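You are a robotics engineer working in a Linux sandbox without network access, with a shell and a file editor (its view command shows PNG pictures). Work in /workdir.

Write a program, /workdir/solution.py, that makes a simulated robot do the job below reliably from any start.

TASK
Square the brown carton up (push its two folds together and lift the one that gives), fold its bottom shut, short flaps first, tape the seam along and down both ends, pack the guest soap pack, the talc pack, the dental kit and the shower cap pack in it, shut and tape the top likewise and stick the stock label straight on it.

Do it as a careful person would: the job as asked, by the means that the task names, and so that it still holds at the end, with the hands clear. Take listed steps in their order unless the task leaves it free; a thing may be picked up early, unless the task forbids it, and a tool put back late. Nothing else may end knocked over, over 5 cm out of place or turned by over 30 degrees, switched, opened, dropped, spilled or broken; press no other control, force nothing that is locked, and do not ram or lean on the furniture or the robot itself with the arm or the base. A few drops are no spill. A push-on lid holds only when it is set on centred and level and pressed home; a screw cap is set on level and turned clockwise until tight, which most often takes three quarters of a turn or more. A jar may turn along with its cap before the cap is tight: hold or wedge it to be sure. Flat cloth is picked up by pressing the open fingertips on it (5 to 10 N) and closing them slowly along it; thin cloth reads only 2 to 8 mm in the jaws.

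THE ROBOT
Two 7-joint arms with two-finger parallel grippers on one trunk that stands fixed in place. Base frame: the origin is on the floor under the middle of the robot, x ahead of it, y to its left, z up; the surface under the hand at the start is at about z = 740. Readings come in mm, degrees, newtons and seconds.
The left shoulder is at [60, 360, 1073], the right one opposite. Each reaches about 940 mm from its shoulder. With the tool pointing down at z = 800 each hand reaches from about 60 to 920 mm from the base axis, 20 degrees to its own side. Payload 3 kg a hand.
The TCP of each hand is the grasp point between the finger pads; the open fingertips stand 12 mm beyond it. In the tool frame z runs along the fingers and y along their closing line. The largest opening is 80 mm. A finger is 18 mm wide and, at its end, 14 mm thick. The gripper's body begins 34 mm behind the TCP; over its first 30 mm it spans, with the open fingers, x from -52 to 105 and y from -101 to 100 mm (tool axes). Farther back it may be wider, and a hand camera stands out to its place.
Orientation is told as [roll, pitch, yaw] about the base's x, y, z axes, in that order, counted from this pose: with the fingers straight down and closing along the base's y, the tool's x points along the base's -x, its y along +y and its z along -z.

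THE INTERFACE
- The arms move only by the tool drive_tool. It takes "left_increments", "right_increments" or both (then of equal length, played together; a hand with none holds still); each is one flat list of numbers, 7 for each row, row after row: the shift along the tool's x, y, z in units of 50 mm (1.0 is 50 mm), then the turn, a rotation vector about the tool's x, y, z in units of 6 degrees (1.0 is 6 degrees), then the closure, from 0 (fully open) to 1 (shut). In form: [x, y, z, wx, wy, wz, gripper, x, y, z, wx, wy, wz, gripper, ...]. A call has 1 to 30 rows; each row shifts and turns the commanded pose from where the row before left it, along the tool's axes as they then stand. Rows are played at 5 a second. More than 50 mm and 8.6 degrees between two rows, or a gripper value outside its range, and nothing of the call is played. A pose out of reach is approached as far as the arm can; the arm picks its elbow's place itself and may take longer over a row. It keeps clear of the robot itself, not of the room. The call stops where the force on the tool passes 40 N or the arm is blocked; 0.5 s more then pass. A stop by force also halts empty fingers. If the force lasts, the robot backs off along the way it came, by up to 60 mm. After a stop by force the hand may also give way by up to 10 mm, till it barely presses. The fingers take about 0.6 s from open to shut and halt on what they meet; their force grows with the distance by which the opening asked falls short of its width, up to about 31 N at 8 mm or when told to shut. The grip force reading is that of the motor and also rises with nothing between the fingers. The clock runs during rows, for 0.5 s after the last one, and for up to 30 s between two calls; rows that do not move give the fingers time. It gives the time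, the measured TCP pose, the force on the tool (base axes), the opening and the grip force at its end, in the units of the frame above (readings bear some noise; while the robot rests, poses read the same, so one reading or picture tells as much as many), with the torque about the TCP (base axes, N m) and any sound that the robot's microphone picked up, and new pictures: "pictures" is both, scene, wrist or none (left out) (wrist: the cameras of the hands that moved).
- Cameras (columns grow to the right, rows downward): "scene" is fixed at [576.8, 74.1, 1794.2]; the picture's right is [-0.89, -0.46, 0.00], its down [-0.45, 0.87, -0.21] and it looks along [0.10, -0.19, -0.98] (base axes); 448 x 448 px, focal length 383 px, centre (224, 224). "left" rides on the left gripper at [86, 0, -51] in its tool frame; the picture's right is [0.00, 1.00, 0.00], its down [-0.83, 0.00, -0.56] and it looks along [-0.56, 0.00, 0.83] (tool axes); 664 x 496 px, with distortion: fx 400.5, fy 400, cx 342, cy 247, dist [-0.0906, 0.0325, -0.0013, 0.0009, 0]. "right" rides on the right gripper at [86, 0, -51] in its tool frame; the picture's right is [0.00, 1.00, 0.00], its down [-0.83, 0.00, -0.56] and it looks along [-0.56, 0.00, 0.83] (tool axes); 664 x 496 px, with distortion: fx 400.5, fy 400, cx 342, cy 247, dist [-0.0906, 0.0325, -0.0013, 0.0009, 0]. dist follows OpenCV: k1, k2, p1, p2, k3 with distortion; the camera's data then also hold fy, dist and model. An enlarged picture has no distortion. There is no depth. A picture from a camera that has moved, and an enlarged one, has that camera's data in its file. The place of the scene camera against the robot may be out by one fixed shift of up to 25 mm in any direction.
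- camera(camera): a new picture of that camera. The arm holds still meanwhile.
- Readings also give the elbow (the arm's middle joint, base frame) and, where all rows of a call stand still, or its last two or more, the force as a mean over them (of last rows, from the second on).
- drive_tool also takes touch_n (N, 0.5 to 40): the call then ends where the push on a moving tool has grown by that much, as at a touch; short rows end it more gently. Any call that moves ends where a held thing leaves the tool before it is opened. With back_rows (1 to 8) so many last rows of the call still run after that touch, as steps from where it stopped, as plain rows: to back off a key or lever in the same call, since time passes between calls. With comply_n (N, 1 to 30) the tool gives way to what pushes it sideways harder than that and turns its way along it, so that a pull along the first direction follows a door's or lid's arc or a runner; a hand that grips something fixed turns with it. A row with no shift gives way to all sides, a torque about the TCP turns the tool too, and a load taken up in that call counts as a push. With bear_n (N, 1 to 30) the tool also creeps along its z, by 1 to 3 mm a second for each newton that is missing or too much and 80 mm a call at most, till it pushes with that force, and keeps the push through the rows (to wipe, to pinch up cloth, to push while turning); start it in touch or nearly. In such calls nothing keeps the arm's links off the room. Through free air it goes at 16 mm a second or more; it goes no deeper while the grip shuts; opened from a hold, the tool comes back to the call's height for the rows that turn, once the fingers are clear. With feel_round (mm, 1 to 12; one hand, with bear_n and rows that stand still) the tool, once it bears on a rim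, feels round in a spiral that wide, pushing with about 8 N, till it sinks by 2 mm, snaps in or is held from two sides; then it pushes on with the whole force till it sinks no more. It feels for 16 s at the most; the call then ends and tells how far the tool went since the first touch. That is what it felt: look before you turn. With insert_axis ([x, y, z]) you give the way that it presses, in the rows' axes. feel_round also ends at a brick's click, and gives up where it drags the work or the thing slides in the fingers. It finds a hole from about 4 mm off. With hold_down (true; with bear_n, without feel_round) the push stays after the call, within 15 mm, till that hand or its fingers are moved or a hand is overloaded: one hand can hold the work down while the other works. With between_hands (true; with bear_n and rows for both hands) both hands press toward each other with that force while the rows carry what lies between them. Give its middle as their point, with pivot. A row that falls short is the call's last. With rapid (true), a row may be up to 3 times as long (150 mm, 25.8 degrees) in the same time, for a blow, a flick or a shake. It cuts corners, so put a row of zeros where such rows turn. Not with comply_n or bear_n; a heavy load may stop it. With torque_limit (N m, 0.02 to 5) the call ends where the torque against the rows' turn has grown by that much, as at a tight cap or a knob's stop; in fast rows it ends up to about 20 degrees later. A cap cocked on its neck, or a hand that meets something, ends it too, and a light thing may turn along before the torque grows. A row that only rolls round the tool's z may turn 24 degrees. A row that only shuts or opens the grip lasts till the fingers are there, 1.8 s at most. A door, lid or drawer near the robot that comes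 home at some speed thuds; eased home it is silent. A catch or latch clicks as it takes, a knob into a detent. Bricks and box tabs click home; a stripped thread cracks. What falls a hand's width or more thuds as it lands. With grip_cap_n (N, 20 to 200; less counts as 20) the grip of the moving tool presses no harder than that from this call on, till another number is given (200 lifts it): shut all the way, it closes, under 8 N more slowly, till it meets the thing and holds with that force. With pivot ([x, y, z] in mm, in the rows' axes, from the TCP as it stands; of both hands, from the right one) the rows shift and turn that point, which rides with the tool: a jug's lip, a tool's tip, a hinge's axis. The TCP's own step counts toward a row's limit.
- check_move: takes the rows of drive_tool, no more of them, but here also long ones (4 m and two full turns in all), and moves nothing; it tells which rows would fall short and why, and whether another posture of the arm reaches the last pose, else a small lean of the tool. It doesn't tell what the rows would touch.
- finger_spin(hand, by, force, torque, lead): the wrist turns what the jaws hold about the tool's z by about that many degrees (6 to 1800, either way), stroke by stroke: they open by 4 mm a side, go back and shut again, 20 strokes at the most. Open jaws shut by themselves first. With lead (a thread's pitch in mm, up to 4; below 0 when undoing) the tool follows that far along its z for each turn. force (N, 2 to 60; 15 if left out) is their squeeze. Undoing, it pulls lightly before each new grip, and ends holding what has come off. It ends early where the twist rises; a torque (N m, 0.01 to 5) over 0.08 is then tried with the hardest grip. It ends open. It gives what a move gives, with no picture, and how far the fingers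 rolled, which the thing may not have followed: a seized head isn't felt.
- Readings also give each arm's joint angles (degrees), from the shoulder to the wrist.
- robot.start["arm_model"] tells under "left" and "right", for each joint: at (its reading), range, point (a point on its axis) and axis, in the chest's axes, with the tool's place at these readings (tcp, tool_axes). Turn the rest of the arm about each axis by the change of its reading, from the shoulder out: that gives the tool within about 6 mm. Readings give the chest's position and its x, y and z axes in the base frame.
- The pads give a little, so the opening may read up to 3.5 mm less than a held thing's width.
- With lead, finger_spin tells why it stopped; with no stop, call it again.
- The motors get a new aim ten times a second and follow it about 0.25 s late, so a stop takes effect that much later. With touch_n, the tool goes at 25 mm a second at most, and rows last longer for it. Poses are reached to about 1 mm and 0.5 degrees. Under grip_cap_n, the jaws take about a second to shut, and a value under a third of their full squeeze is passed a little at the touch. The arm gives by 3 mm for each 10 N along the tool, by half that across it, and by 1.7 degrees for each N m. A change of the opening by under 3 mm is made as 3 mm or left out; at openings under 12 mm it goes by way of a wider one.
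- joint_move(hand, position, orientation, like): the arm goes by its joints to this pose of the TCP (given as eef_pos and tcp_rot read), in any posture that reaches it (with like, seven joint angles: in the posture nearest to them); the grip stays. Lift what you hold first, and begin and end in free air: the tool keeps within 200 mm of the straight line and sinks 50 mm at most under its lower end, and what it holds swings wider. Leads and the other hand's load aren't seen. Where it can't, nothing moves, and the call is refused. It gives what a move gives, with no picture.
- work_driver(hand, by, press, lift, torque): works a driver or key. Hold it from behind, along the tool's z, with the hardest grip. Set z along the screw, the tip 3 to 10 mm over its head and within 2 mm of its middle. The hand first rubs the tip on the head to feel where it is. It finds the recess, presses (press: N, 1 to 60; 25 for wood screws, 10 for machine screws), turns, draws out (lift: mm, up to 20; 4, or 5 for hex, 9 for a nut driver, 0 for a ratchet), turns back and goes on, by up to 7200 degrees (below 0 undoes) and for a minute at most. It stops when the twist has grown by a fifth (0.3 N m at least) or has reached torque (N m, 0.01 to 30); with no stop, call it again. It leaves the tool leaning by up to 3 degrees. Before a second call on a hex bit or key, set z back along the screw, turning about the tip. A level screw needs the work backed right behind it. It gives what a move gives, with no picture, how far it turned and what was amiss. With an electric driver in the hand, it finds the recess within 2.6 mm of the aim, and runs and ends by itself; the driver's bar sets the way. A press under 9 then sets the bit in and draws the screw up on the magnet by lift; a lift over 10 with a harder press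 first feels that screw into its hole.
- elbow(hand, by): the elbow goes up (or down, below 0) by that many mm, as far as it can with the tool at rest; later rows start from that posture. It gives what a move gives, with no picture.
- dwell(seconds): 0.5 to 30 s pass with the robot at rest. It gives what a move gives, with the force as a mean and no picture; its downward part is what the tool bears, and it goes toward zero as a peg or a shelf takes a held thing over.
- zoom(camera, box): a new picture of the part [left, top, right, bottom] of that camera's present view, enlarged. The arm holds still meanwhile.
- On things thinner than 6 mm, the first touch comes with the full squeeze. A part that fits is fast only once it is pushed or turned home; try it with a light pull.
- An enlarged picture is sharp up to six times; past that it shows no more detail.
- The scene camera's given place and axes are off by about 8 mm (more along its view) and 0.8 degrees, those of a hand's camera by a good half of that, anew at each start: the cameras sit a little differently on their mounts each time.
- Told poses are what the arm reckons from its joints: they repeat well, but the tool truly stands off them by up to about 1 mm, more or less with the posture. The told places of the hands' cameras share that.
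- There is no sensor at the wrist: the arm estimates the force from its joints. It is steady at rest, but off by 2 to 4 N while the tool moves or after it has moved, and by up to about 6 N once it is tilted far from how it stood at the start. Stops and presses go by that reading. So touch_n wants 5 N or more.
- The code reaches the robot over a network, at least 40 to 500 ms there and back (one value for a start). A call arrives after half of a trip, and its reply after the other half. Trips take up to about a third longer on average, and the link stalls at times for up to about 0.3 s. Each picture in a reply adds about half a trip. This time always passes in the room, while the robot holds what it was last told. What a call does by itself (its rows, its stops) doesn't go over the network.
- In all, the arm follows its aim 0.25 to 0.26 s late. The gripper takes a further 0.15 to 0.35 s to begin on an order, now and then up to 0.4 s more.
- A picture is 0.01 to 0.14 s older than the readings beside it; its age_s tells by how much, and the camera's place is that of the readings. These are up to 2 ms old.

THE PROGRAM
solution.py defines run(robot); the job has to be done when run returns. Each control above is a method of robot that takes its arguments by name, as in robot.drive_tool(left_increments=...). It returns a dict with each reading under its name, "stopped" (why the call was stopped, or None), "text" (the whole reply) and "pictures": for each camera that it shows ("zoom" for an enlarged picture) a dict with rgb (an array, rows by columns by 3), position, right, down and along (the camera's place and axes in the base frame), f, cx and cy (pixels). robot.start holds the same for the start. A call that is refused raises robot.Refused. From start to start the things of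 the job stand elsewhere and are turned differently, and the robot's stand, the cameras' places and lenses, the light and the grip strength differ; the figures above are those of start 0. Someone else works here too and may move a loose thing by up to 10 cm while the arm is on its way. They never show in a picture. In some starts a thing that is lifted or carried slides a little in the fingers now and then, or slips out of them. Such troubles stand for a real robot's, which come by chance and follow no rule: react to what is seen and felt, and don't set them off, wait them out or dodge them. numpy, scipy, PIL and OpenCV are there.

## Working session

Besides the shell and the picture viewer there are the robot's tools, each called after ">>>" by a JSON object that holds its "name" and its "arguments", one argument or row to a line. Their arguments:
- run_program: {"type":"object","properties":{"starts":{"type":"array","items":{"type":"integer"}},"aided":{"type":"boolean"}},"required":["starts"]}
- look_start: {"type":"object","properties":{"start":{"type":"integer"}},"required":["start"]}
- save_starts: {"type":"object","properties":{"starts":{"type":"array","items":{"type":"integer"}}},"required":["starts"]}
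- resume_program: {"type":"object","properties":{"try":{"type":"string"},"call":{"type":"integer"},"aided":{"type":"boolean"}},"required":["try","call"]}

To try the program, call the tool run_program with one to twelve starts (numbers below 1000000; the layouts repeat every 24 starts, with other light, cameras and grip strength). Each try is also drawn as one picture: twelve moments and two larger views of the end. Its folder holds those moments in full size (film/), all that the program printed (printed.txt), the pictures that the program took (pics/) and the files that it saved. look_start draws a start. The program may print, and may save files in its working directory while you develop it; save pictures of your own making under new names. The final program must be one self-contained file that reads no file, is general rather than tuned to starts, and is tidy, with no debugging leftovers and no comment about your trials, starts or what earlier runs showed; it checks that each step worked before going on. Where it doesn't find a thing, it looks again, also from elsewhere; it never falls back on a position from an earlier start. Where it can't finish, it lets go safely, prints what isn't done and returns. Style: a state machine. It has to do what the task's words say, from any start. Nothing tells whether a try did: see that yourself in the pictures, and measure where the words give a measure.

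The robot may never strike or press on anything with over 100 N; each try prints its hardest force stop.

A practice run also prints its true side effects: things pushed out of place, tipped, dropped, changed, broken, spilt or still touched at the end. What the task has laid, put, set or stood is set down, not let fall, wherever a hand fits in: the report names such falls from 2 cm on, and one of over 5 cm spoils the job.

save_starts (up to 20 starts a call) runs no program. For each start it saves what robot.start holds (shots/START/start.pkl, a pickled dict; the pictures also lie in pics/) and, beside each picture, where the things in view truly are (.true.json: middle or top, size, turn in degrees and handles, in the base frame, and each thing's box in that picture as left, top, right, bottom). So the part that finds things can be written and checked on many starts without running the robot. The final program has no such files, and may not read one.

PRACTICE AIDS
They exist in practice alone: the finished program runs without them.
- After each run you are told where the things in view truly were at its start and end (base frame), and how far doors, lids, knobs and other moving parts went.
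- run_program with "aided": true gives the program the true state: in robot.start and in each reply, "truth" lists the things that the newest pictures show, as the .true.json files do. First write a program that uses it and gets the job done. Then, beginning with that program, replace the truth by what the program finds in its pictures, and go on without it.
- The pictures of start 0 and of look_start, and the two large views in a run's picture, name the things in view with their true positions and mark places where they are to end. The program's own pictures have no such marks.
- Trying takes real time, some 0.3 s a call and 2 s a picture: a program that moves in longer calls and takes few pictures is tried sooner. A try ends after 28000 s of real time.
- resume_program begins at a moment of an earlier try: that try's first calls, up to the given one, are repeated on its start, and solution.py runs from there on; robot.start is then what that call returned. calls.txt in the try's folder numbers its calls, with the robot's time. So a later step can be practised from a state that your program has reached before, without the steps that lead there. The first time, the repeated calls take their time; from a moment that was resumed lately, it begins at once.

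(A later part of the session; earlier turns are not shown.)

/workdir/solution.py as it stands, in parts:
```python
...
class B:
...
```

View /workdir/dev/m1.png

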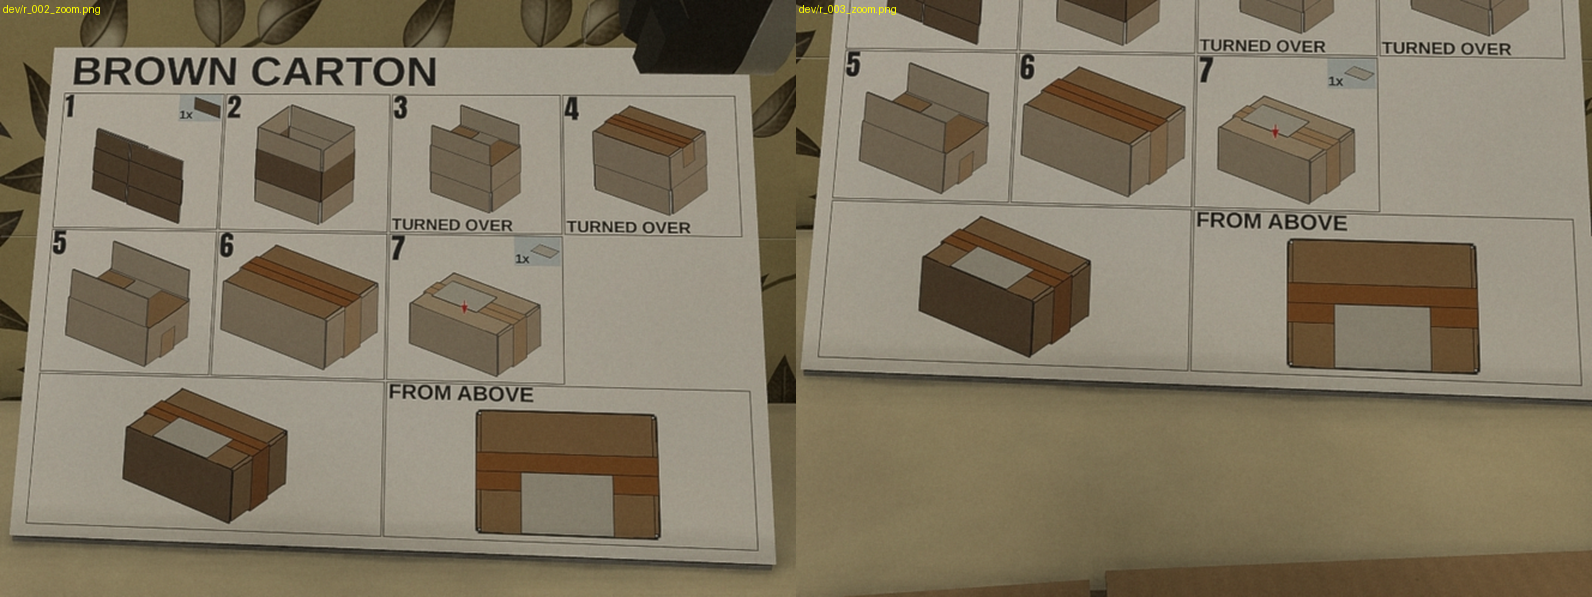

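View /workdir/dev/m2.png

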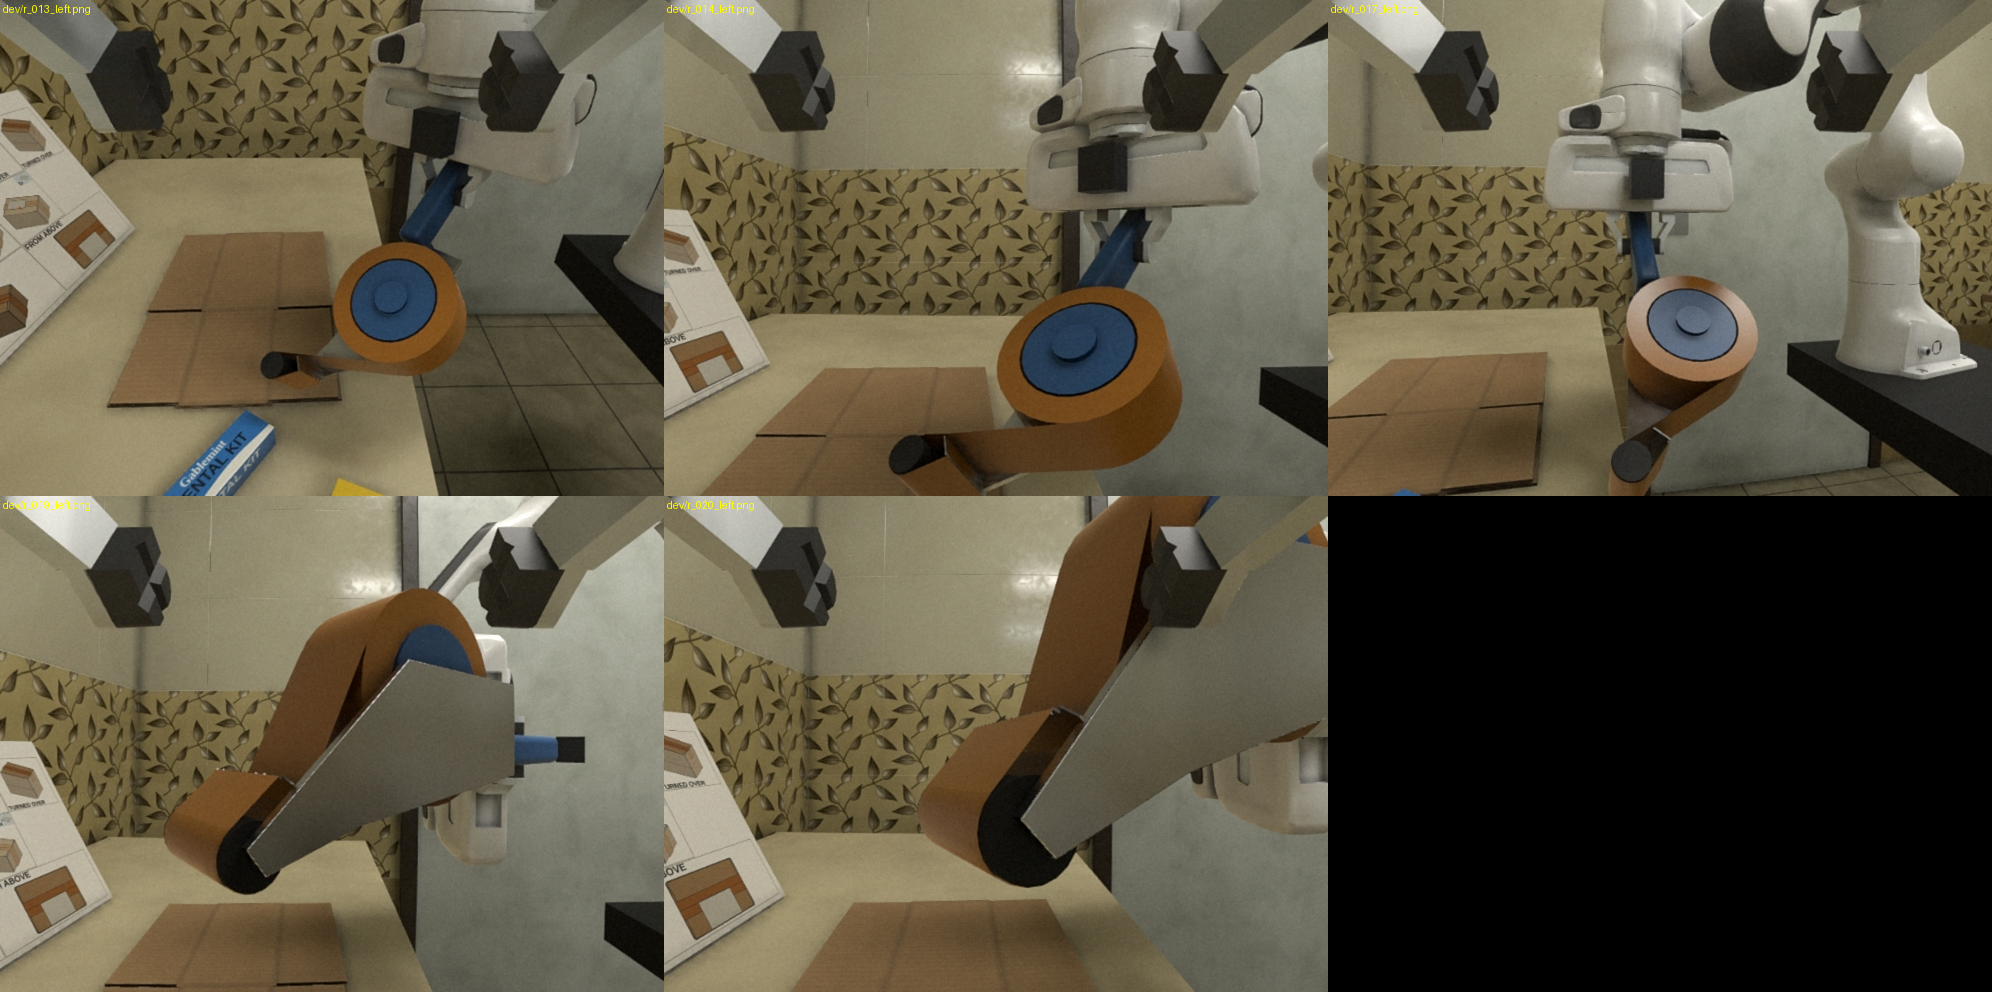

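```bash
cd /workdir; cat > dev/lib.py <<'E'
import math
import numpy as np
import cv2
from scipy.spatial.transform import Rotation as Rot

DOWN = np.diag([-1.0, 1.0, -1.0])
HANDS = ("left", "right")
EX, EY, EZ = np.eye(3)
CAM_AT = np.array([86.0, 0.0, -51.0])


def unit(v):
    v = np.asarray(v, float)
    return v / np.linalg.norm(v)


def turn(axis, degrees):
    return Rot.from_rotvec(unit(axis) * math.radians(degrees)).as_matrix()


def pose(p, R=np.eye(3)):
    T = np.eye(4)
    T[:3, :3], T[:3, 3] = R, p
    return T


def inv(T):
    return pose(-T[:3, :3].T @ T[:3, 3], T[:3, :3].T)


def apply(T, points):
    return np.asarray(points, float) @ T[:3, :3].T + T[:3, 3]


def shifted(T, d):
    return pose(T[:3, 3] + np.asarray(d, float), T[:3, :3])


def rpy(r, p, y):
    return Rot.from_euler("xyz", [r, p, y], degrees=True).as_matrix() @ DOWN


def to_rpy(R):
    return Rot.from_matrix(R @ DOWN.T).as_euler("xyz", degrees=True)


def axes(z, x):
    """Tool axes with the fingers along z and the camera's side as near to x as may be."""
    z = unit(z)
    x = unit(np.asarray(x, float) - z * np.dot(z, x))
    return np.column_stack([x, np.cross(z, x), z])


def gap(A, B):
    return (np.linalg.norm(A[:3, 3] - B[:3, 3]),
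            math.degrees(Rot.from_matrix(A[:3, :3].T @ B[:3, :3]).magnitude()))


def blend(A, B, s):
    rv = Rot.from_matrix(A[:3, :3].T @ B[:3, :3]).as_rotvec()
    return pose(A[:3, 3] + s * (B[:3, 3] - A[:3, 3]), A[:3, :3] @ Rot.from_rotvec(rv * s).as_matrix())


def camera_pose(place, target, down):
    """Tool pose that puts the hand's camera at place, looking at target."""
    along = unit(np.asarray(target, float) - place)
    down = unit(np.asarray(down, float) - along * np.dot(along, down))
    mount = np.column_stack([EY, unit([-0.83, 0, -0.56]), unit([-0.56, 0, 0.83])])
    R = np.column_stack([np.cross(down, along), down, along]) @ mount.T
    return pose(np.asarray(place, float) - R @ CAM_AT, R)


class Arms:
    def __init__(self, robot):
        self.robot = robot
        self.now = robot.start
        self.aim = {h: self.at(h) for h in HANDS}
        self.grip = {h: 0.0 if self.opening(h) > 78 else (1.0 if self.now[h + "_grip_force"] > 10 else 1 - self.opening(h) / 80) for h in HANDS}

    def at(self, hand):
        return pose(self.now[hand + "_eef_pos"], rpy(*self.now[hand + "_tcp_rot"]))

    def opening(self, hand):
        return self.now[hand + "_opening"]

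    def force(self, hand):
        return np.array(self.now.get(hand + "_mean force", self.now[hand + "_contact_force"]), float)

    def rows(self, hand, path):
        out, last = [], self.aim[hand]
        for T, closure in path:
            step = inv(last) @ T
            out += list(step[:3, 3] / 50) + list(np.degrees(Rot.from_matrix(step[:3, :3]).as_rotvec()) / 6) + [closure]
            last = T
        return [float(v) for v in out]

    def play(self, paths, pictures=None, **options):
        n = len(next(iter(paths.values())))
        for first in range(0, n, 30):
            part = {h: p[first:first + 30] for h, p in paths.items()}
            call = {h + "_increments": self.rows(h, p) for h, p in part.items()}
            if pictures and first + 30 >= n:
                call["pictures"] = pictures
            self.now = self.robot.drive_tool(**call, **options)
            for h, p in part.items():
                self.aim[h], self.grip[h] = p[-1]
                off, angle = gap(self.aim[h], self.at(h))
                if self.now["stopped"] or "bear_n" in options or "comply_n" in options or off > 15 or angle > 8:
                    self.aim[h] = self.at(h)
            if self.now["stopped"]:
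                break
        return self.now

    def go(self, left=None, right=None, step=40.0, spin=8.0, grip=None, rest=0, **options):
        goals = {h: (g if isinstance(g, list) else [g]) for h, g in zip(HANDS, (left, right)) if g is not None}
        grip = grip or {}
        paths = {h: [] for h in goals}
        last = {h: self.aim[h] for h in goals}
        for k in range(max(len(g) for g in goals.values())):
            to = {h: g[min(k, len(g) - 1)] for h, g in goals.items()}
            n = max(1, *(math.ceil(max(d / step, a / spin) - 1e-6) for d, a in (gap(last[h], to[h]) for h in goals)))
            for h in goals:
                paths[h] += [(blend(last[h], to[h], (i + 1) / n), grip.get(h, self.grip[h])) for i in range(n)]
            last = to
        for h in goals:
            paths[h] += [paths[h][-1]] * rest
        return self.play(paths, **options)

    def jaws(self, hand, width, rest=2, **options):
        return self.go(**{hand: self.aim[hand]}, grip={hand: 1 - width / 80}, rest=rest, **options)
E
cat > dev/dbg.py <<'E'
np.set_printoptions(precision=1, suppress=True, linewidth=200)
def st(a, tag='', hands=HANDS):
    s=f"[{tag}] t={a.now['time_s']}"
    for h in hands:
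        s+=f" {h[0].upper()}: p={np.array(a.now[h+'_eef_pos'])} e={a.at(h)[:3,3]-a.aim[h][:3,3]} F={a.force(h)} o={a.opening(h)}"
    if a.now['stopped']: s+=' STOP '+str(a.now['stopped'])
    print(s)
def truth(r): return {t['name'].replace('brown carton ',''):t for t in r.get('truth',[])}
def cst(r):
    T=truth(r); s='   '
    for n,t in T.items():
        if 'now' in t: s+=f"{''.join(w[:2] for w in n.split())}={t['now']:.0f} "
    if 'brown carton' in T:
        t=T['brown carton']; s+=f"C={t['centre']} yaw={t['yaw']} tilt={t['tilt']}"
    print(s)
E
cat > dev/mk.sh <<'E'
#!/bin/bash
cd /workdir; cat dev/lib.py dev/dbg.py "$@" > solution.py
E
chmod +x dev/mk.sh
cat > dev/e1.py <<'E'
def run(robot):
    a=Arms(robot)
    # gun from above, several places
    for c,t,d in [([760,-590,1000],[780,-590,770],[1,0,0]),([800,-520,930],[830,-620,770],[1,0,0]),([790,-480,860],[840,-620,770],[0.3,-0.3,1])]:
        a.go(right=camera_pose(c,t,d),pictures='wrist',rest=1); st(a,'gun',['right'])
    a.go(right=pose([520,-200,1000],rpy(0,0,0)))
    a.go(right=pose([520,-100,1000],rpy(0,0,0)),left=pose([560,330,1050],rpy(0,0,-90)))
    a.go(left=camera_pose([520,270,1020],[520,-100,1020],[0,0,1]),pictures='wrist',rest=1); st(a)
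    a.go(right=pose([520,-100,1000],rpy(0,0,90)))
    a.jaws('right',0); robot.camera(camera='left')
    a.go(right=pose([520,-100,1000],rpy(0,0,0)))
    robot.zoom(camera='left',box=[242,160,442,310])
    a.go(right=pose([520,-100,1000],rpy(0,0,-90)))
    a.jaws('right',40); robot.camera(camera='left')
    robot.zoom(camera='left',box=[242,160,442,310])
    a.go(right=pose([520,-100,1000],rpy(0,0,0)))
    a.go(right=pose([520,-50,1020],rpy(90,0,0)),rest=1)
    robot.camera(camera='left'); st(a)
    # stiffness test against the table
    a.go(right=pose([590,-520,900],rpy(0,0,0)),grip={'right':1})
    a.go(right=pose([590,-520,765],rpy(0,0,0)),rest=2); st(a,'above',['right'])
    for z in [756,754,752,750,748,748,748,760]:
        a.go(right=pose([590,-520,z],rpy(0,0,0)),rest=2); st(a,z,['right'])
    a.go(right=pose([590,-520,740],rpy(0,0,0)),touch_n=6,step=3); st(a,'touch',['right']); print(a.now['text'])
    a.go(right=a.aim['right'],rest=2); st(a,'zero',['right'])
    a.go(right=shifted(a.aim['right'],[0,0,50]),rest=2); st(a,'up',['right'])
E
dev/mk.sh dev/e1.py
```

```text
(no output)
```

>>> {"name": "run_program", "arguments": {
  "starts": [0]
}}

```text
start 0: the program ran to its end; ended at 56 s after 31 calls; force stops 0; side effects: none; picture: runs/005_start0/film.png
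truly, at the start (base frame, mm): brown carton middle [736.0, -215.0, 742.0], turned -87.0 degrees; guest soap pack middle [600.0, 36.0, 756.0], turned -112.0 degrees; brown carton inside top [692.0, -217.0, 818.0], turned -87.0 degrees; talc pack middle [702.0, 232.0, 757.0], turned 49.0 degrees; dental kit middle [717.0, -20.0, 754.0], turned -122.0 degrees; shower cap pack middle [586.0, 151.0, 754.0], turned 29.0 degrees; stock label middle [843.0, 124.0, 815.0], turned -56.0 degrees; brown carton left bottom flap middle [649.0, -185.0, 748.0], turned to 0.0 degrees (shut 90.0, open 0.0); brown carton front bottom flap middle [647.0, -220.0, 742.0], turned to 0.0 degrees (shut 90.0, open 0.0); brown carton back bottom flap middle [656.0, -370.0, 751.0], turned to 0.0 degrees (shut 90.0, open 0.0); brown carton left wall middle [734.0, -180.0, 748.0], turned to 2.0 degrees (shut 90.0, open 0.0); brown carton right bottom flap middle [662.0, -404.0, 744.0], turned to -0.0 degrees (shut 90.0, open 0.0); brown carton back wall middle [745.0, -364.0, 751.0], turned to 178.0 degrees (shut 90.0, open 0.0); label feeder middle [865.0, 139.0, 777.0], turned -56.0 degrees; brown carton left top flap middle [819.0, -175.0, 748.0], turned to 0.0 degrees (shut 90.0, open 0.0); brown carton front top flap middle [825.0, -209.0, 742.0], turned to 0.0 degrees (shut 90.0, open 0.0)
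truly, at the end (base frame, mm): guest soap pack middle [600.0, 36.0, 756.0], turned -112.0 degrees; brown carton inside top [692.0, -217.0, 818.0], turned -87.0 degrees; talc pack middle [702.0, 232.0, 757.0], turned 49.0 degrees; dental kit middle [717.0, -20.0, 754.0], turned -122.0 degrees; shower cap pack middle [586.0, 151.0, 754.0], turned 29.0 degrees; stock label middle [843.0, 124.0, 815.0], turned -56.0 degrees; brown carton right bottom flap middle [662.0, -404.0, 744.0], turned to -0.0 degrees (shut 90.0, open 0.0); brown carton back bottom flap middle [656.0, -370.0, 751.0], turned to 0.0 degrees (shut 90.0, open 0.0); blue tape gun middle [739.0, -598.0, 769.0], turned -2.0 degrees; brown carton right wall middle [747.0, -400.0, 744.0], turned to 2.0 degrees (shut 90.0, open 0.0); brown carton back wall middle [745.0, -364.0, 751.0], turned to 178.0 degrees (shut 90.0, open 0.0); brown carton back top flap middle [834.0, -359.0, 751.0], turned to 0.0 degrees (shut 90.0, open 0.0); brown carton front bottom flap middle [647.0, -220.0, 742.0], turned to 0.0 degrees (shut 90.0, open 0.0); brown carton left bottom flap middle [649.0, -185.0, 748.0], turned to 0.0 degrees (shut 90.0, open 0.0); brown carton left wall middle [734.0, -180.0, 748.0], turned to 2.0 degrees (shut 90.0, open 0.0); brown carton front top flap middle [825.0, -209.0, 742.0], turned to 0.0 degrees (shut 90.0, open 0.0)
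truly, parts that move: brown carton left bottom flap turns from 90 (shut) to 0 (open) degrees: 0 at the start, 0 to 0 on the way, 0 at the end; brown carton front bottom flap turns from 90 (shut) to 0 (open) degrees: 0 at the start, 0 to 0 on the way, 0 at the end; brown carton back bottom flap turns from 90 (shut) to 0 (open) degrees: 0 at the start, 0 to 0 on the way, 0 at the end; brown carton left wall turns from 90 (shut) to 0 (open) degrees: 2 at the start, 2 to 2 on the way, 2 at the end; brown carton right bottom flap turns from 90 (shut) to 0 (open) degrees: -0 at the start, -0 to -0 on the way, -0 at the end; brown carton back wall turns from 90 (shut) to 0 (open) degrees: 178 at the start, 178 to 178 on the way, 178 at the end; brown carton left top flap turns from 90 (shut) to 0 (open) degrees: 0 at the start, 0 to 0 on the way, 0 at the end; brown carton front top flap turns from 90 (shut) to 0 (open) degrees: 0 at the start, 0 to 0 on the way, 0 at the end
0.3 -1.5] o=80.2
[gun] t=7.1 R: p=[ 830.8 -570.6  849.1] e=[ 0.6  0.3 -0.1] F=[ 0.3  1.6 -0.2] o=80.2
[] t=16.4 L: p=[ 520.   179.5 1063.2] e=[ 0.  -0.1  0.4] F=[ 1.1 -2.2  1.5] o=80.2 R: p=[ 521.8 -100.6  999. ] e=[ 1.8 -0.6 -1. ] F=[ 0.4 -1.  -0.5] o=80.2
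[] t=36.7 L: p=[ 520.1  179.8 1063. ] e=[0.1 0.2 0.2] F=[ 1.1 -2.7  1.4] o=80.2 R: p=[ 522.1  -49.4 1018.3] e=[ 2.1  0.6 -1.7] F=[ 2.3 -2.3 -1.6] o=39.9
[above] t=42.0 R: p=[ 589.6 -520.8  764.5] e=[-0.4 -0.8 -0.5] F=[ 1.   0.2 -1.7] o=0.0
[756] t=43.1 R: p=[ 589.7 -520.9  755.8] e=[-0.3 -0.9 -0.2] F=[ 0.2  0.4 -1.2] o=0.0
[754] t=44.3 R: p=[ 589.9 -520.9  753.8] e=[-0.1 -0.9 -0.2] F=[-0.   0.6 -2. ] o=0.0
[752] t=45.5 R: p=[ 589.9 -520.7  752.5] e=[-0.1 -0.7  0.5] F=[-0.4  1.1 -0.1] o=0.0
[750] t=46.7 R: p=[ 589.9 -520.7  752.5] e=[-0.1 -0.7  2.5] F=[-2.3  1.5  5.4] o=0.0
[748] t=47.8 R: p=[ 589.9 -520.7  752.5] e=[-0.1 -0.7  4.5] F=[-3.3  1.9  8.3] o=0.0
[748] t=49.0 R: p=[ 589.9 -520.7  752.5] e=[-0.1 -0.7  4.5] F=[-3.3  1.9  8.3] o=0.0
[748] t=50.2 R: p=[ 589.9 -520.7  752.5] e=[-0.1 -0.7  4.5] F=[-3.4  1.9  8.3] o=0.0
[760] t=51.4 R: p=[ 590.1 -520.9  760.1] e=[ 0.1 -0.9  0.1] F=[ 1.2  0.4 -0.1] o=0.0
[touch] t=52.9 R: p=[ 589.8 -520.7  752.4] e=[0. 0. 0.] F=[ 1.8 -0.2  0.7] o=0.0 STOP stopped in row 5 (right hand): the force on the tool changed by as much as was asked; the commanded pose now lies on the row's line, as far along as the tool got
time_s: 52.9
left_eef_pos: [519.9, 179.6, 1063.1]
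left_tcp_rot: [-0.2, -55.8, -89.9]
left_contact_force: [-1.1, -2.8, 1.4]
left_torque: [0.52, -0.12, 0.01]
left_opening: 80.2
left_grip_force: 0.1
left_joint angles: [9.7, -8.0, -4.3, 137.3, 64.3, 65.1, -121.8]
left_elbow: [98.0, 360.1, 1397.0]
right_eef_pos: [589.8, -520.7, 752.4]
right_tcp_rot: [0.0, 0.2, -0.2]
right_contact_force: [1.8, -0.2, 0.7]
right_torque: [0.06, 0.09, 0.15]
right_opening: 0.0
right_grip_force: 24.2
right_joint angles: [21.1, 42.8, -34.5, 120.4, 47.4, 31.4, -48.4]
right_elbow: [323.9, -308.0, 1258.8]
right joints allow a turn about the tool's z of: [180.0, -230.0]
chest position: [0.0, -0.1, 1073.1]
chest axes: [[1.0, 0.0, 0.0], [0.0, 1.0, 0.0], [0.0, 0.0, 1.0]]
stopped in row 5 (right hand): the force on the tool changed by as much as was asked; the commanded pose now lies on the row's line, as far along as the tool got
[zero] t=54.1 R: p=[ 589.9 -520.6  752.4] e=[0.1 0.1 0. ] F=[ 1.9 -0.1  0.5] o=0.0
[up] t=55.5 R: p=[ 590.2 -520.7  802.2] e=[ 0.4  0.  -0.2] F=[-0.2 -0.1 -1.4] o=0.0
```

```bash
cd /workdir; ls runs/005_start0/pics/*.png; cat > dev/vis.py <<'E'
import json, numpy as np, cv2, sys
from PIL import Image
def load(path):
    path=path.replace('.png','')
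    d=json.load(open(path+'.json')); d['rgb']=np.array(Image.open(path+'.png').convert('RGB'))
    return d
def project(c,P):
    P=np.asarray(P,float)-np.array(c['position'])
    x,y,z=P@np.array(c['right']),P@np.array(c['down']),P@np.array(c['along'])
    x,y=x/z,y/z
    if c.get('dist') is not None:
        k1,k2,p1,p2,k3=c['dist']; r=x*x+y*y; g=1+r*(k1+r*(k2+r*k3))
        x,y=x*g+2*p1*x*y+p2*(r+2*x*x), y*g+p1*(r+2*y*y)+2*p2*x*y
    return np.stack([c['f']*x+c['cx'],c.get('fy',c['f'])*y+c['cy']],-1)
def rect(c,o,u,v,ur,vr,s=3,grid=10):
    us=np.arange(ur[0]*s,ur[1]*s)/s; vs=np.arange(vr[1]*s,vr[0]*s,-1)/s
    U,V=np.meshgrid(us,vs)
    P=np.array(o)+U[...,None]*np.array(u)+V[...,None]*np.array(v)
    q=(project(c,P)-0.5).astype(np.float32)
    im=cv2.remap(c['rgb'],q[...,0],q[...,1],cv2.INTER_CUBIC)
    ov=im.copy()
    for a in range(int(np.ceil(ur[0]/grid))*grid,ur[1],grid):
        x=int((a-ur[0])*s); cv2.line(ov,(x,0),(x,im.shape[0]),(0,255,255) if a%(5*grid) else (255,0,0),1)
    for a in range(int(np.ceil(vr[0]/grid))*grid,vr[1],grid):
        y=int((vr[1]-a)*s); cv2.line(ov,(0,y),(im.shape[1],y),(0,255,255) if a%(5*grid) else (255,0,0),1)
    im=cv2.addWeighted(im,.75,ov,.25,0)
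    for a in range(int(np.ceil(ur[0]/grid/2))*grid*2,ur[1],grid*2): cv2.putText(im,str(a),(int((a-ur[0])*s)-8,10),0,.35,(255,255,0))
    for a in range(int(np.ceil(vr[0]/grid/2))*grid*2,vr[1],grid*2): cv2.putText(im,str(a),(0,int((vr[1]-a)*s)+4),0,.35,(255,255,0))
    return im
def tile(ims,cols):
    h=max(i.shape[0] for i in ims); w=max(i.shape[1] for i in ims)
    rows=(len(ims)+cols-1)//cols; M=np.zeros((rows*h,cols*w,3),np.uint8)
    for k,i in enumerate(ims): M[k//cols*h:k//cols*h+i.shape[0],k%cols*w:k%cols*w+i.shape[1]]=i
    return M
def save(im,p): Image.fromarray(im).save(p)
E
```

```text
runs/005_start0/pics/000_left.png
runs/005_start0/pics/000_right.png
runs/005_start0/pics/000_scene.png
runs/005_start0/pics/001_right.png
runs/005_start0/pics/002_right.png
runs/005_start0/pics/003_right.png
runs/005_start0/pics/008_left.png
runs/005_start0/pics/012_left.png
runs/005_start0/pics/015_zoom.png
runs/005_start0/pics/018_left.png
runs/005_start0/pics/020_zoom.png
runs/005_start0/pics/024_left.png
```

```bash
cd /workdir/dev; python3 - <<'E'
from vis import *
P='../runs/005_start0/pics/'
ims=[rect(load(P+n),[521,-100,999],[-1,0,0],[0,0,1],(-130,130),(-30,190),2.4) for n in ['008_left','012_left','018_left']]
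ims.append(rect(load(P+'024_left'),[521,-85,1019],[-1,0,0],[0,0,1],(-130,130),(-110,110),2.4))
ims.append(rect(load(P+'015_zoom'),[521,-100,999],[-1,0,0],[0,0,1],(-50,50),(-20,65),6.2,5))
ims.append(rect(load(P+'020_zoom'),[521,-100,999],[-1,0,0],[0,0,1],(-50,50),(-20,65),6.2,5))
save(tile(ims,3),'m1.png')
c,s=np.cos(np.radians(-2)),np.sin(np.radians(-2))
ims=[rect(load(P+n),[739,-598,793],[c,s,0],[-s,c,0],(-160,170),(-80,80),3) for n in ['001_right']]+[rect(load(P+n),[739,-598,793],[c,s,0],[-s,c,0],(20,170),(-80,20),5) for n in ['002_right']]+[load(P+'003_right')['rgb'][::-1,::-1]]
save(tile(ims,2),'m2.png')
E
```

```text
(no output)
```

View /workdir/dev/m1.png

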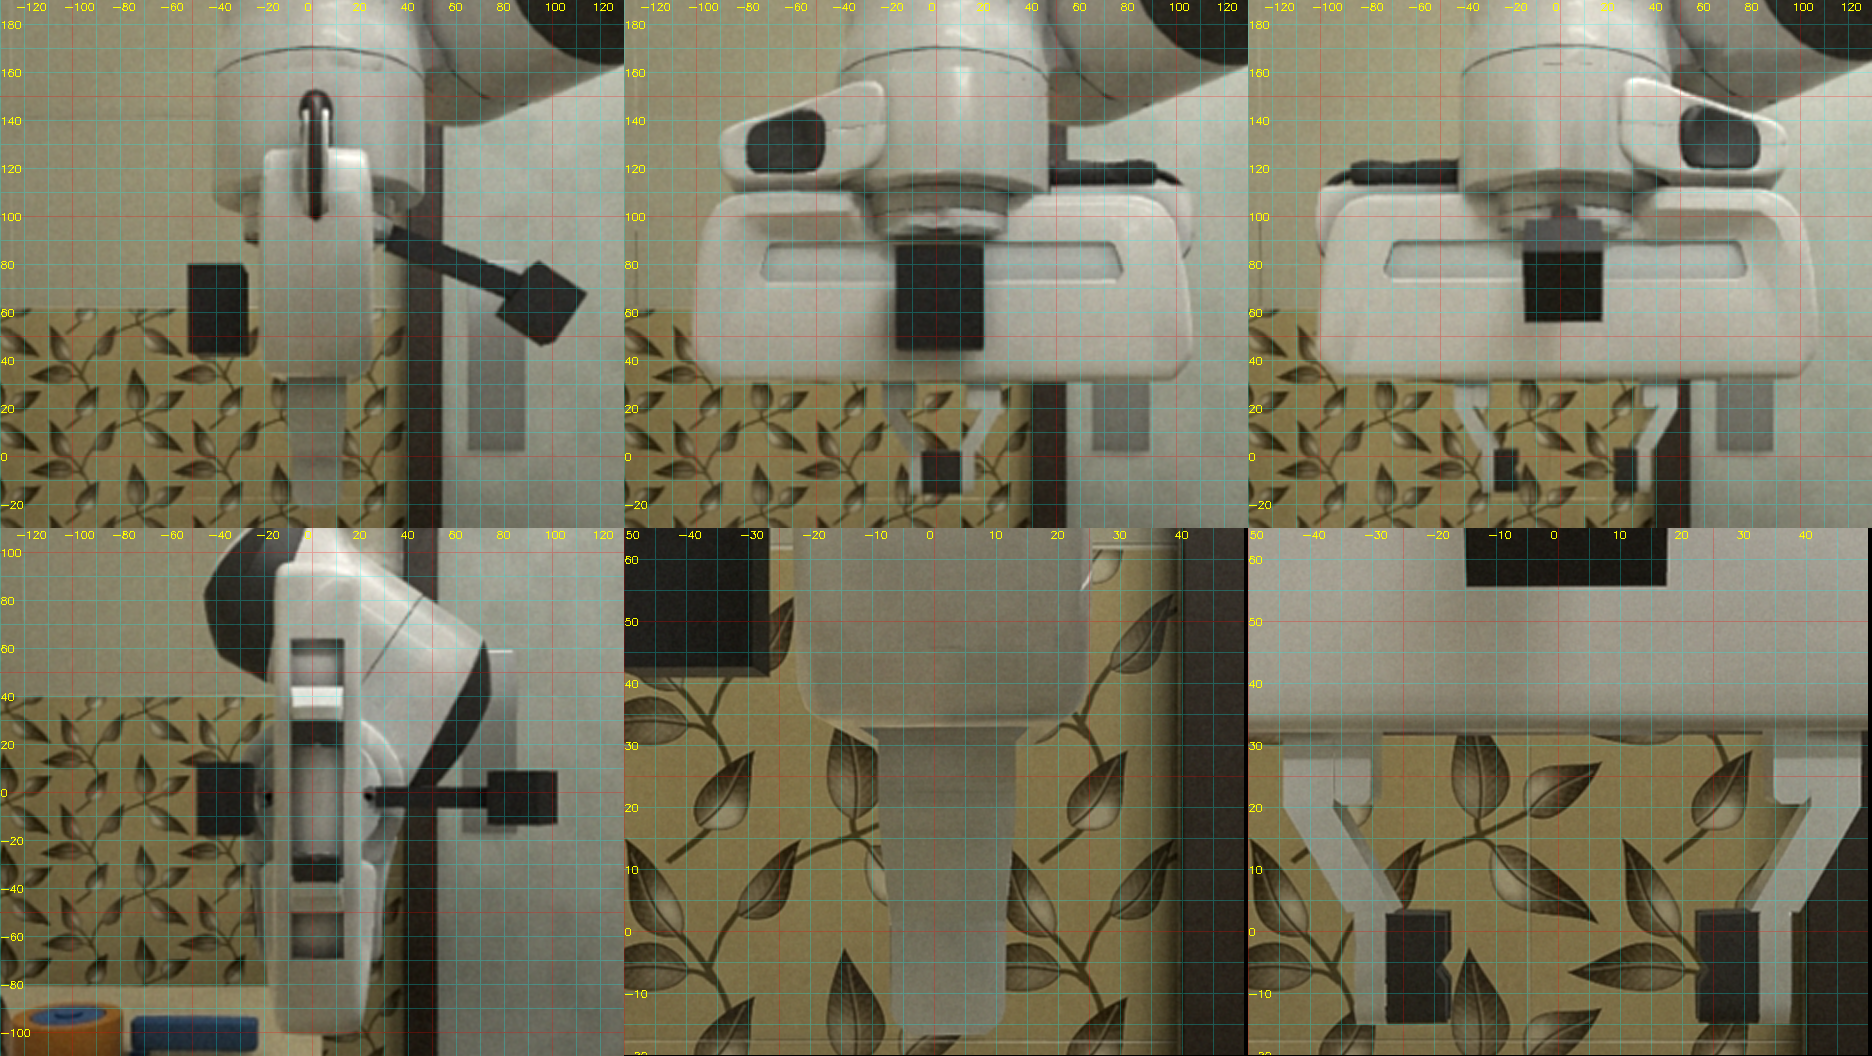

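View /workdir/dev/m2.png

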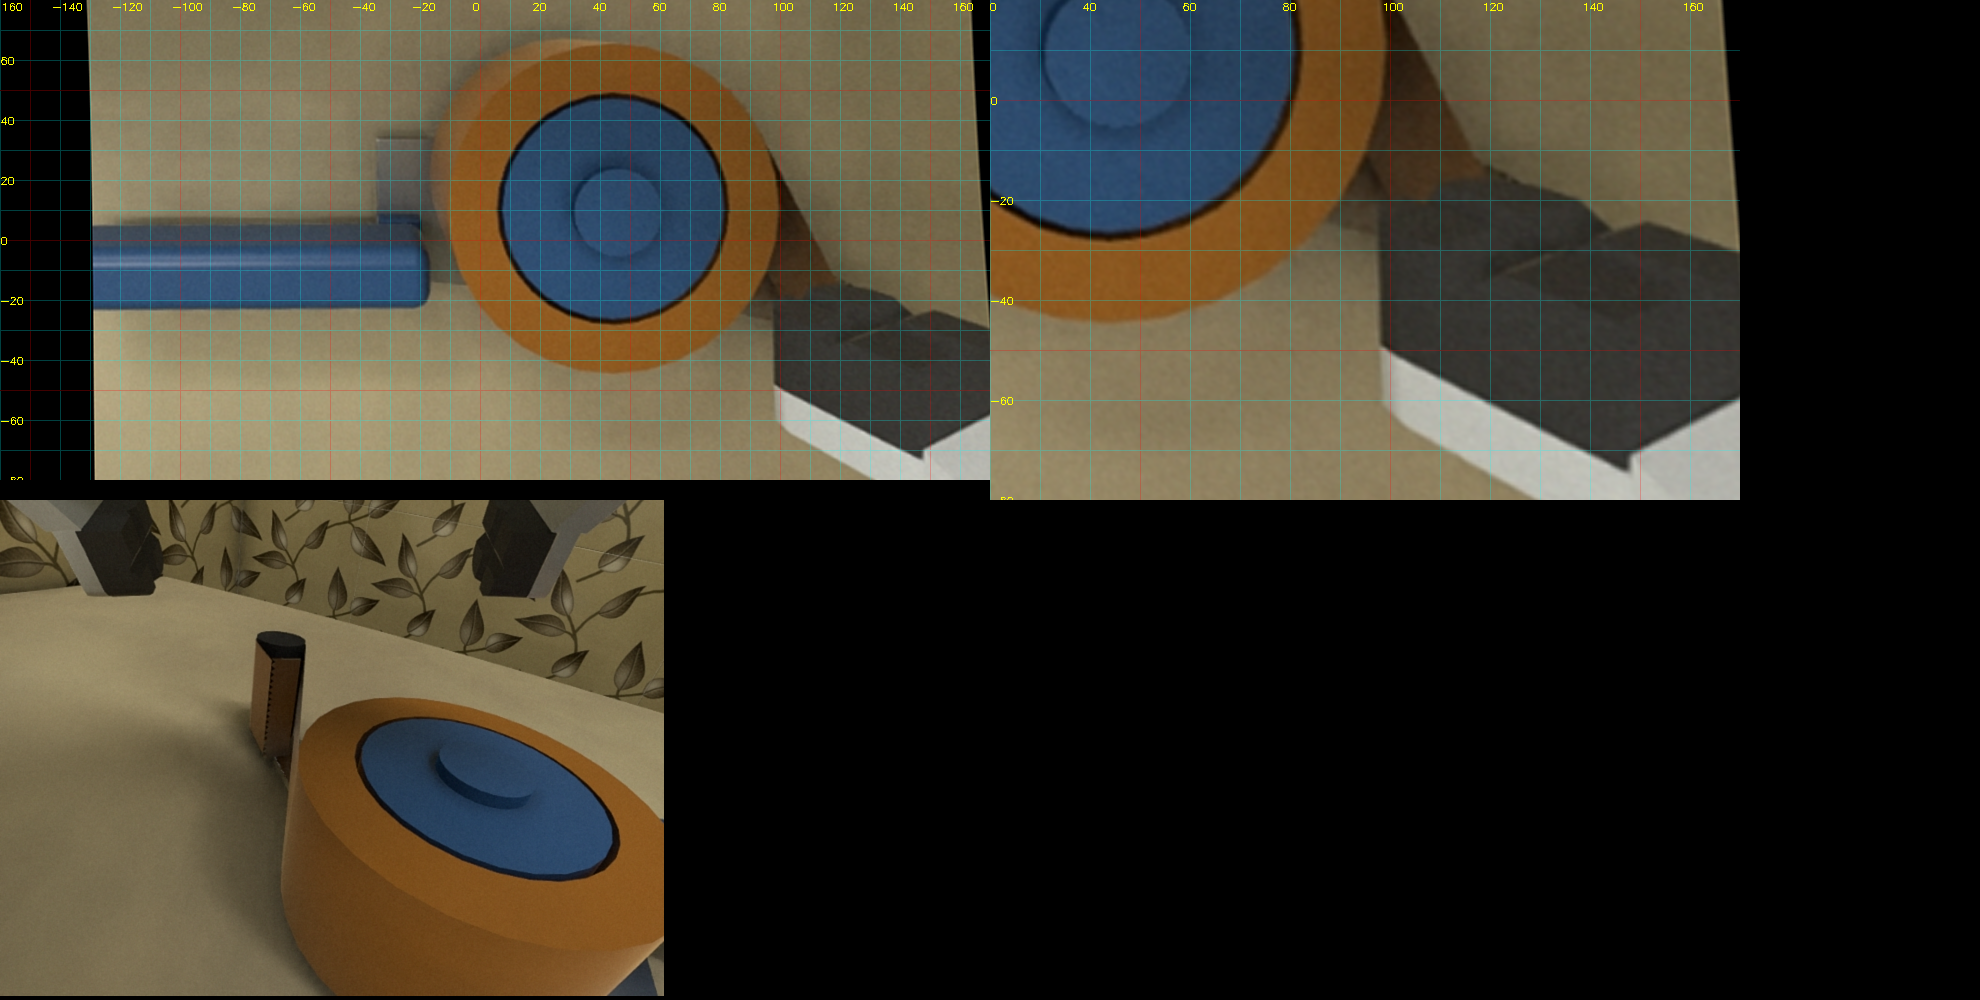

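```bash
cd /workdir; cat > dev/e2.py <<'E'
def run(robot):
    a=Arms(robot)
    c=truth(robot.start)['brown carton']
    u=turn(EZ,c['yaw']+0.2)@EX; v=np.cross(EZ,u); O=np.array([*c['centre'][:2],740.])
    P=lambda uu,vv,z: O+uu*u+vv*v+z*EZ
    def tipL(uu,z,t):  # inner tip edge at uu
        R=axes(-EZ*math.cos(math.radians(t))+u*math.sin(math.radians(t)),-u)
        low=9*abs(R[2,0])
        p=P(uu,0,z+2*low)-R@np.array([-9,0,12.5]); return pose(p,R)
    def tipR(uu,z,t=0):
        R=axes(-EZ*math.cos(math.radians(t))-u*math.sin(math.radians(t)),u)
        return pose(P(uu,0,z)-R@np.array([-9,0,12.5]),R)
    a.go(left=shifted(tipL(-116,1,0),[0,0,120]),right=shifted(tipR(270,1),[0,0,120]),grip={'left':.45,'right':.45})
    a.go(left=tipL(-116,1.5,0),right=tipR(270,1.5),step=25,rest=2,pictures='both'); st(a,'down'); cst(a.now)
    a.go(right=tipR(240,1.5),step=4,touch_n=7); st(a,'touch')
    p=a.at('right')[:3,3]; ur=(p-O)@u-9; print('ur',ur)
    piv=ur-151
    for th in [5,15,30,45]:
        t=min(27,th*.7)
        r=150
        a.go(left=tipL(-116,1,t),right=tipR(piv+r*math.cos(math.radians(th)),1.5+r*math.sin(math.radians(th))-th*.3),step=10,rest=2,pictures='scene'); st(a,th); cst(a.now)
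    for th in [60,75,90]:
        a.go(right=tipR(piv+2+r*math.cos(math.radians(th)),1.5+r*math.sin(math.radians(th))-th*.3),step=10,rest=2,pictures='scene'); st(a,th); cst(a.now)
    for k in range(3):
        a.go(right=shifted(a.aim['right'],u*30),step=10,rest=2,pictures='scene'); st(a,k); cst(a.now)
    robot.dwell(seconds=10); cst(robot.camera(camera='scene'))
E
dev/mk.sh dev/e2.py
```

```text
(no output)
```

>>> {"name": "run_program", "arguments": {
  "starts": [0],
  "aided": true
}}

```text
start 0: the program ran to its end; ended at 37 s after 15 calls; force stops 0; side effects: gc dental is still touched; picture: runs/006_start0/film.png
truly, at the start (base frame, mm): brown carton middle [736.0, -215.0, 742.0], turned -87.0 degrees; guest soap pack middle [600.0, 36.0, 756.0], turned -112.0 degrees; brown carton inside top [692.0, -217.0, 818.0], turned -87.0 degrees; talc pack middle [702.0, 232.0, 757.0], turned 49.0 degrees; dental kit middle [717.0, -20.0, 754.0], turned -122.0 degrees; shower cap pack middle [586.0, 151.0, 754.0], turned 29.0 degrees; stock label middle [843.0, 124.0, 815.0], turned -56.0 degrees; brown carton left bottom flap middle [649.0, -185.0, 748.0], turned to 0.0 degrees (shut 90.0, open 0.0); brown carton front bottom flap middle [647.0, -220.0, 742.0], turned to 0.0 degrees (shut 90.0, open 0.0); brown carton back bottom flap middle [656.0, -370.0, 751.0], turned to 0.0 degrees (shut 90.0, open 0.0); brown carton left wall middle [734.0, -180.0, 748.0], turned to 2.0 degrees (shut 90.0, open 0.0); brown carton right bottom flap middle [662.0, -404.0, 744.0], turned to -0.0 degrees (shut 90.0, open 0.0); brown carton back wall middle [745.0, -364.0, 751.0], turned to 178.0 degrees (shut 90.0, open 0.0); label feeder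 middle [865.0, 139.0, 777.0], turned -56.0 degrees; brown carton left top flap middle [819.0, -175.0, 748.0], turned to 0.0 degrees (shut 90.0, open 0.0); brown carton front top flap middle [825.0, -209.0, 742.0], turned to 0.0 degrees (shut 90.0, open 0.0)
truly, at the end (base frame, mm): brown carton middle [736.0, -212.0, 742.0], turned -87.0 degrees; guest soap pack middle [600.0, 36.0, 756.0], turned -112.0 degrees; brown carton inside top [692.0, -215.0, 818.0], turned -87.0 degrees; talc pack middle [702.0, 232.0, 757.0], turned 49.0 degrees; dental kit middle [718.0, -15.0, 754.0], turned -123.0 degrees; shower cap pack middle [586.0, 151.0, 754.0], turned 29.0 degrees; stock label middle [843.0, 124.0, 815.0], turned -56.0 degrees; brown carton left wall middle [734.0, -177.0, 748.0], turned to 2.0 degrees (shut 90.0, open 0.0); brown carton left top flap middle [819.0, -172.0, 748.0], turned to 0.0 degrees (shut 90.0, open 0.0); brown carton left bottom flap middle [650.0, -182.0, 748.0], turned to 0.0 degrees (shut 90.0, open 0.0); brown carton right wall middle [747.0, -397.0, 744.0], turned to 2.0 degrees (shut 90.0, open 0.0); brown carton back wall middle [745.0, -362.0, 751.0], turned to 178.0 degrees (shut 90.0, open 0.0); brown carton front top flap middle [825.0, -207.0, 742.0], turned to -0.0 degrees (shut 90.0, open 0.0); brown carton front bottom flap middle [648.0, -217.0, 742.0], turned to -0.0 degrees (shut 90.0, open 0.0); brown carton right bottom flap middle [662.0, -402.0, 744.0], turned to 0.0 degrees (shut 90.0, open 0.0); brown carton right top flap middle [832.0, -392.0, 744.0], turned to 0.0 degrees (shut 90.0, open 0.0)
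truly, parts that move: brown carton left bottom flap turns from 90 (shut) to 0 (open) degrees: 0 at the start, 0 to 0 on the way, 0 at the end; brown carton front bottom flap turns from 90 (shut) to 0 (open) degrees: 0 at the start, 0 to 0 on the way, -0 at the end; brown carton back bottom flap turns from 90 (shut) to 0 (open) degrees: 0 at the start, 0 to 0 on the way, 0 at the end; brown carton left wall turns from 90 (shut) to 0 (open) degrees: 2 at the start, 2 to 2 on the way, 2 at the end; brown carton right bottom flap turns from 90 (shut) to 0 (open) degrees: -0 at the start, -0 to -0 on the way, 0 at the end; brown carton back wall turns from 90 (shut) to 0 (open) degrees: 178 at the start, 178 to 178 on the way, 178 at the end; brown carton left top flap turns from 90 (shut) to 0 (open) degrees: 0 at the start, 0 to 0 on the way, 0 at the end; brown carton front top flap turns from 90 (shut) to 0 (open) degrees: 0 at the start, 0 to 0 on the way, -0 at the end
.5 -1.2 -1. ] F=[ 0.5 -0.1 -0.7] o=44.1
   riwa=2 lewa=2 bawa=178 ribofl=0 ritofl=0 lebofl=0 letofl=0 babofl=0 C=[736.0, -212.0, 742.0] yaw=-87.0 tilt=0
[30] t=14.2 L: p=[728.8 -86.1 755.8] e=[-0.   0.2 -0.1] F=[-0.1 -2.   1.5] o=44.1 R: p=[ 748.2 -449.7  818.8] e=[-0.8 -1.3 -1.2] F=[ 0.2  2.6 -0.6] o=44.1
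   riwa=2 lewa=2 bawa=178 ribofl=0 lebofl=0 letofl=0 ritofl=0 babofl=0 batofl=0 C=[736.0, -212.0, 742.0] yaw=-87.0 tilt=0
[45] t=16.0 L: p=[729.6 -86.7 763.3] e=[ 0.8 -1.2  7.1] F=[-2.1 -4.3 13. ] o=44.1 R: p=[ 746.4 -425.8  846.1] e=[-1.3 -1.2 -0.5] F=[ 1.   0.9 -1.2] o=44.1
   lewa=2 riwa=2 bawa=178 letofl=0 lebofl=0 ribofl=0 ritofl=0 babofl=0 batofl=0 C=[736.0, -212.0, 742.0] yaw=-87.0 tilt=0
[60] t=17.8 L: p=[729.7 -86.7 763.3] e=[ 0.9 -1.2  7.1] F=[-1.8 -4.1 12.8] o=44.1 R: p=[ 744.8 -396.5  865.3] e=[-1.3 -0.9 -0.6] F=[ 0.4 -0.9 -0.3] o=44.1
   lewa=2 bawa=178 riwa=2 letofl=0 lebofl=0 ribofl=0 babofl=0 ritofl=0 batofl=0 C=[736.0, -212.0, 742.0] yaw=-87.0 tilt=0
[75] t=19.6 L: p=[729.7 -86.7 763.3] e=[ 0.9 -1.2  7.1] F=[-1.9 -4.  12.9] o=44.1 R: p=[ 743.4 -360.5  875.3] e=[-0.7 -1.1 -1.1] F=[-0.1  0.3 -0.7] o=44.1
   lewa=2 bawa=178 letofl=0 lebofl=0 riwa=2 babofl=0 batofl=0 frtofl=-0 frbofl=-0 C=[736.0, -212.0, 742.0] yaw=-87.0 tilt=0
[90] t=21.4 L: p=[729.7 -86.7 763.3] e=[ 0.9 -1.2  7.1] F=[-1.8 -4.  12.9] o=44.1 R: p=[ 741.2 -321.5  875.7] e=[-0.7 -0.8 -1.3] F=[ 0.2  0.8 -0.5] o=44.1
   lewa=2 letofl=0 lebofl=0 bawa=178 riwa=2 frtofl=-0 frbofl=-0 babofl=0 batofl=0 C=[736.0, -212.0, 742.0] yaw=-87.0 tilt=0
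[0] t=23.0 L: p=[729.7 -86.7 763.3] e=[ 0.9 -1.2  7.1] F=[-1.9 -3.8 12.9] o=44.1 R: p=[ 743.4 -351.9  876.6] e=[-0.2 -1.3 -0.4] F=[ 0.6 -0.2 -1. ] o=44.1
   lewa=2 letofl=0 lebofl=0 bawa=178 riwa=2 babofl=0 batofl=0 frtofl=-0 frbofl=-0 C=[736.0, -212.0, 742.0] yaw=-87.0 tilt=0
[1] t=24.7 L: p=[729.7 -86.7 763.3] e=[ 0.9 -1.2  7.1] F=[-1.9 -3.8 12.9] o=44.1 R: p=[ 744.1 -381.7  876.2] e=[-1.2 -1.1 -0.8] F=[ 0.7  1.2 -0.1] o=44.1
   lewa=2 letofl=0 lebofl=0 bawa=178 riwa=2 babofl=0 frtofl=-0 frbofl=-0 batofl=0 C=[736.0, -212.0, 742.0] yaw=-87.0 tilt=0
[2] t=26.3 L: p=[729.7 -86.7 763.3] e=[ 0.9 -1.2  7.1] F=[-1.9 -3.8 12.9] o=44.1 R: p=[ 746.2 -411.8  876.5] e=[-0.7 -1.3 -0.5] F=[ 1.2  1.1 -1.1] o=44.1
   lewa=2 letofl=0 lebofl=0 riwa=2 bawa=178 frtofl=-0 frbofl=-0 ribofl=0 ritofl=0 C=[736.0, -212.0, 742.0] yaw=-87.0 tilt=0
   lewa=2 letofl=0 lebofl=0 riwa=2 bawa=178 frtofl=-0 frbofl=-0 ribofl=0 ritofl=0 C=[736.0, -212.0, 742.0] yaw=-87.0 tilt=0
```

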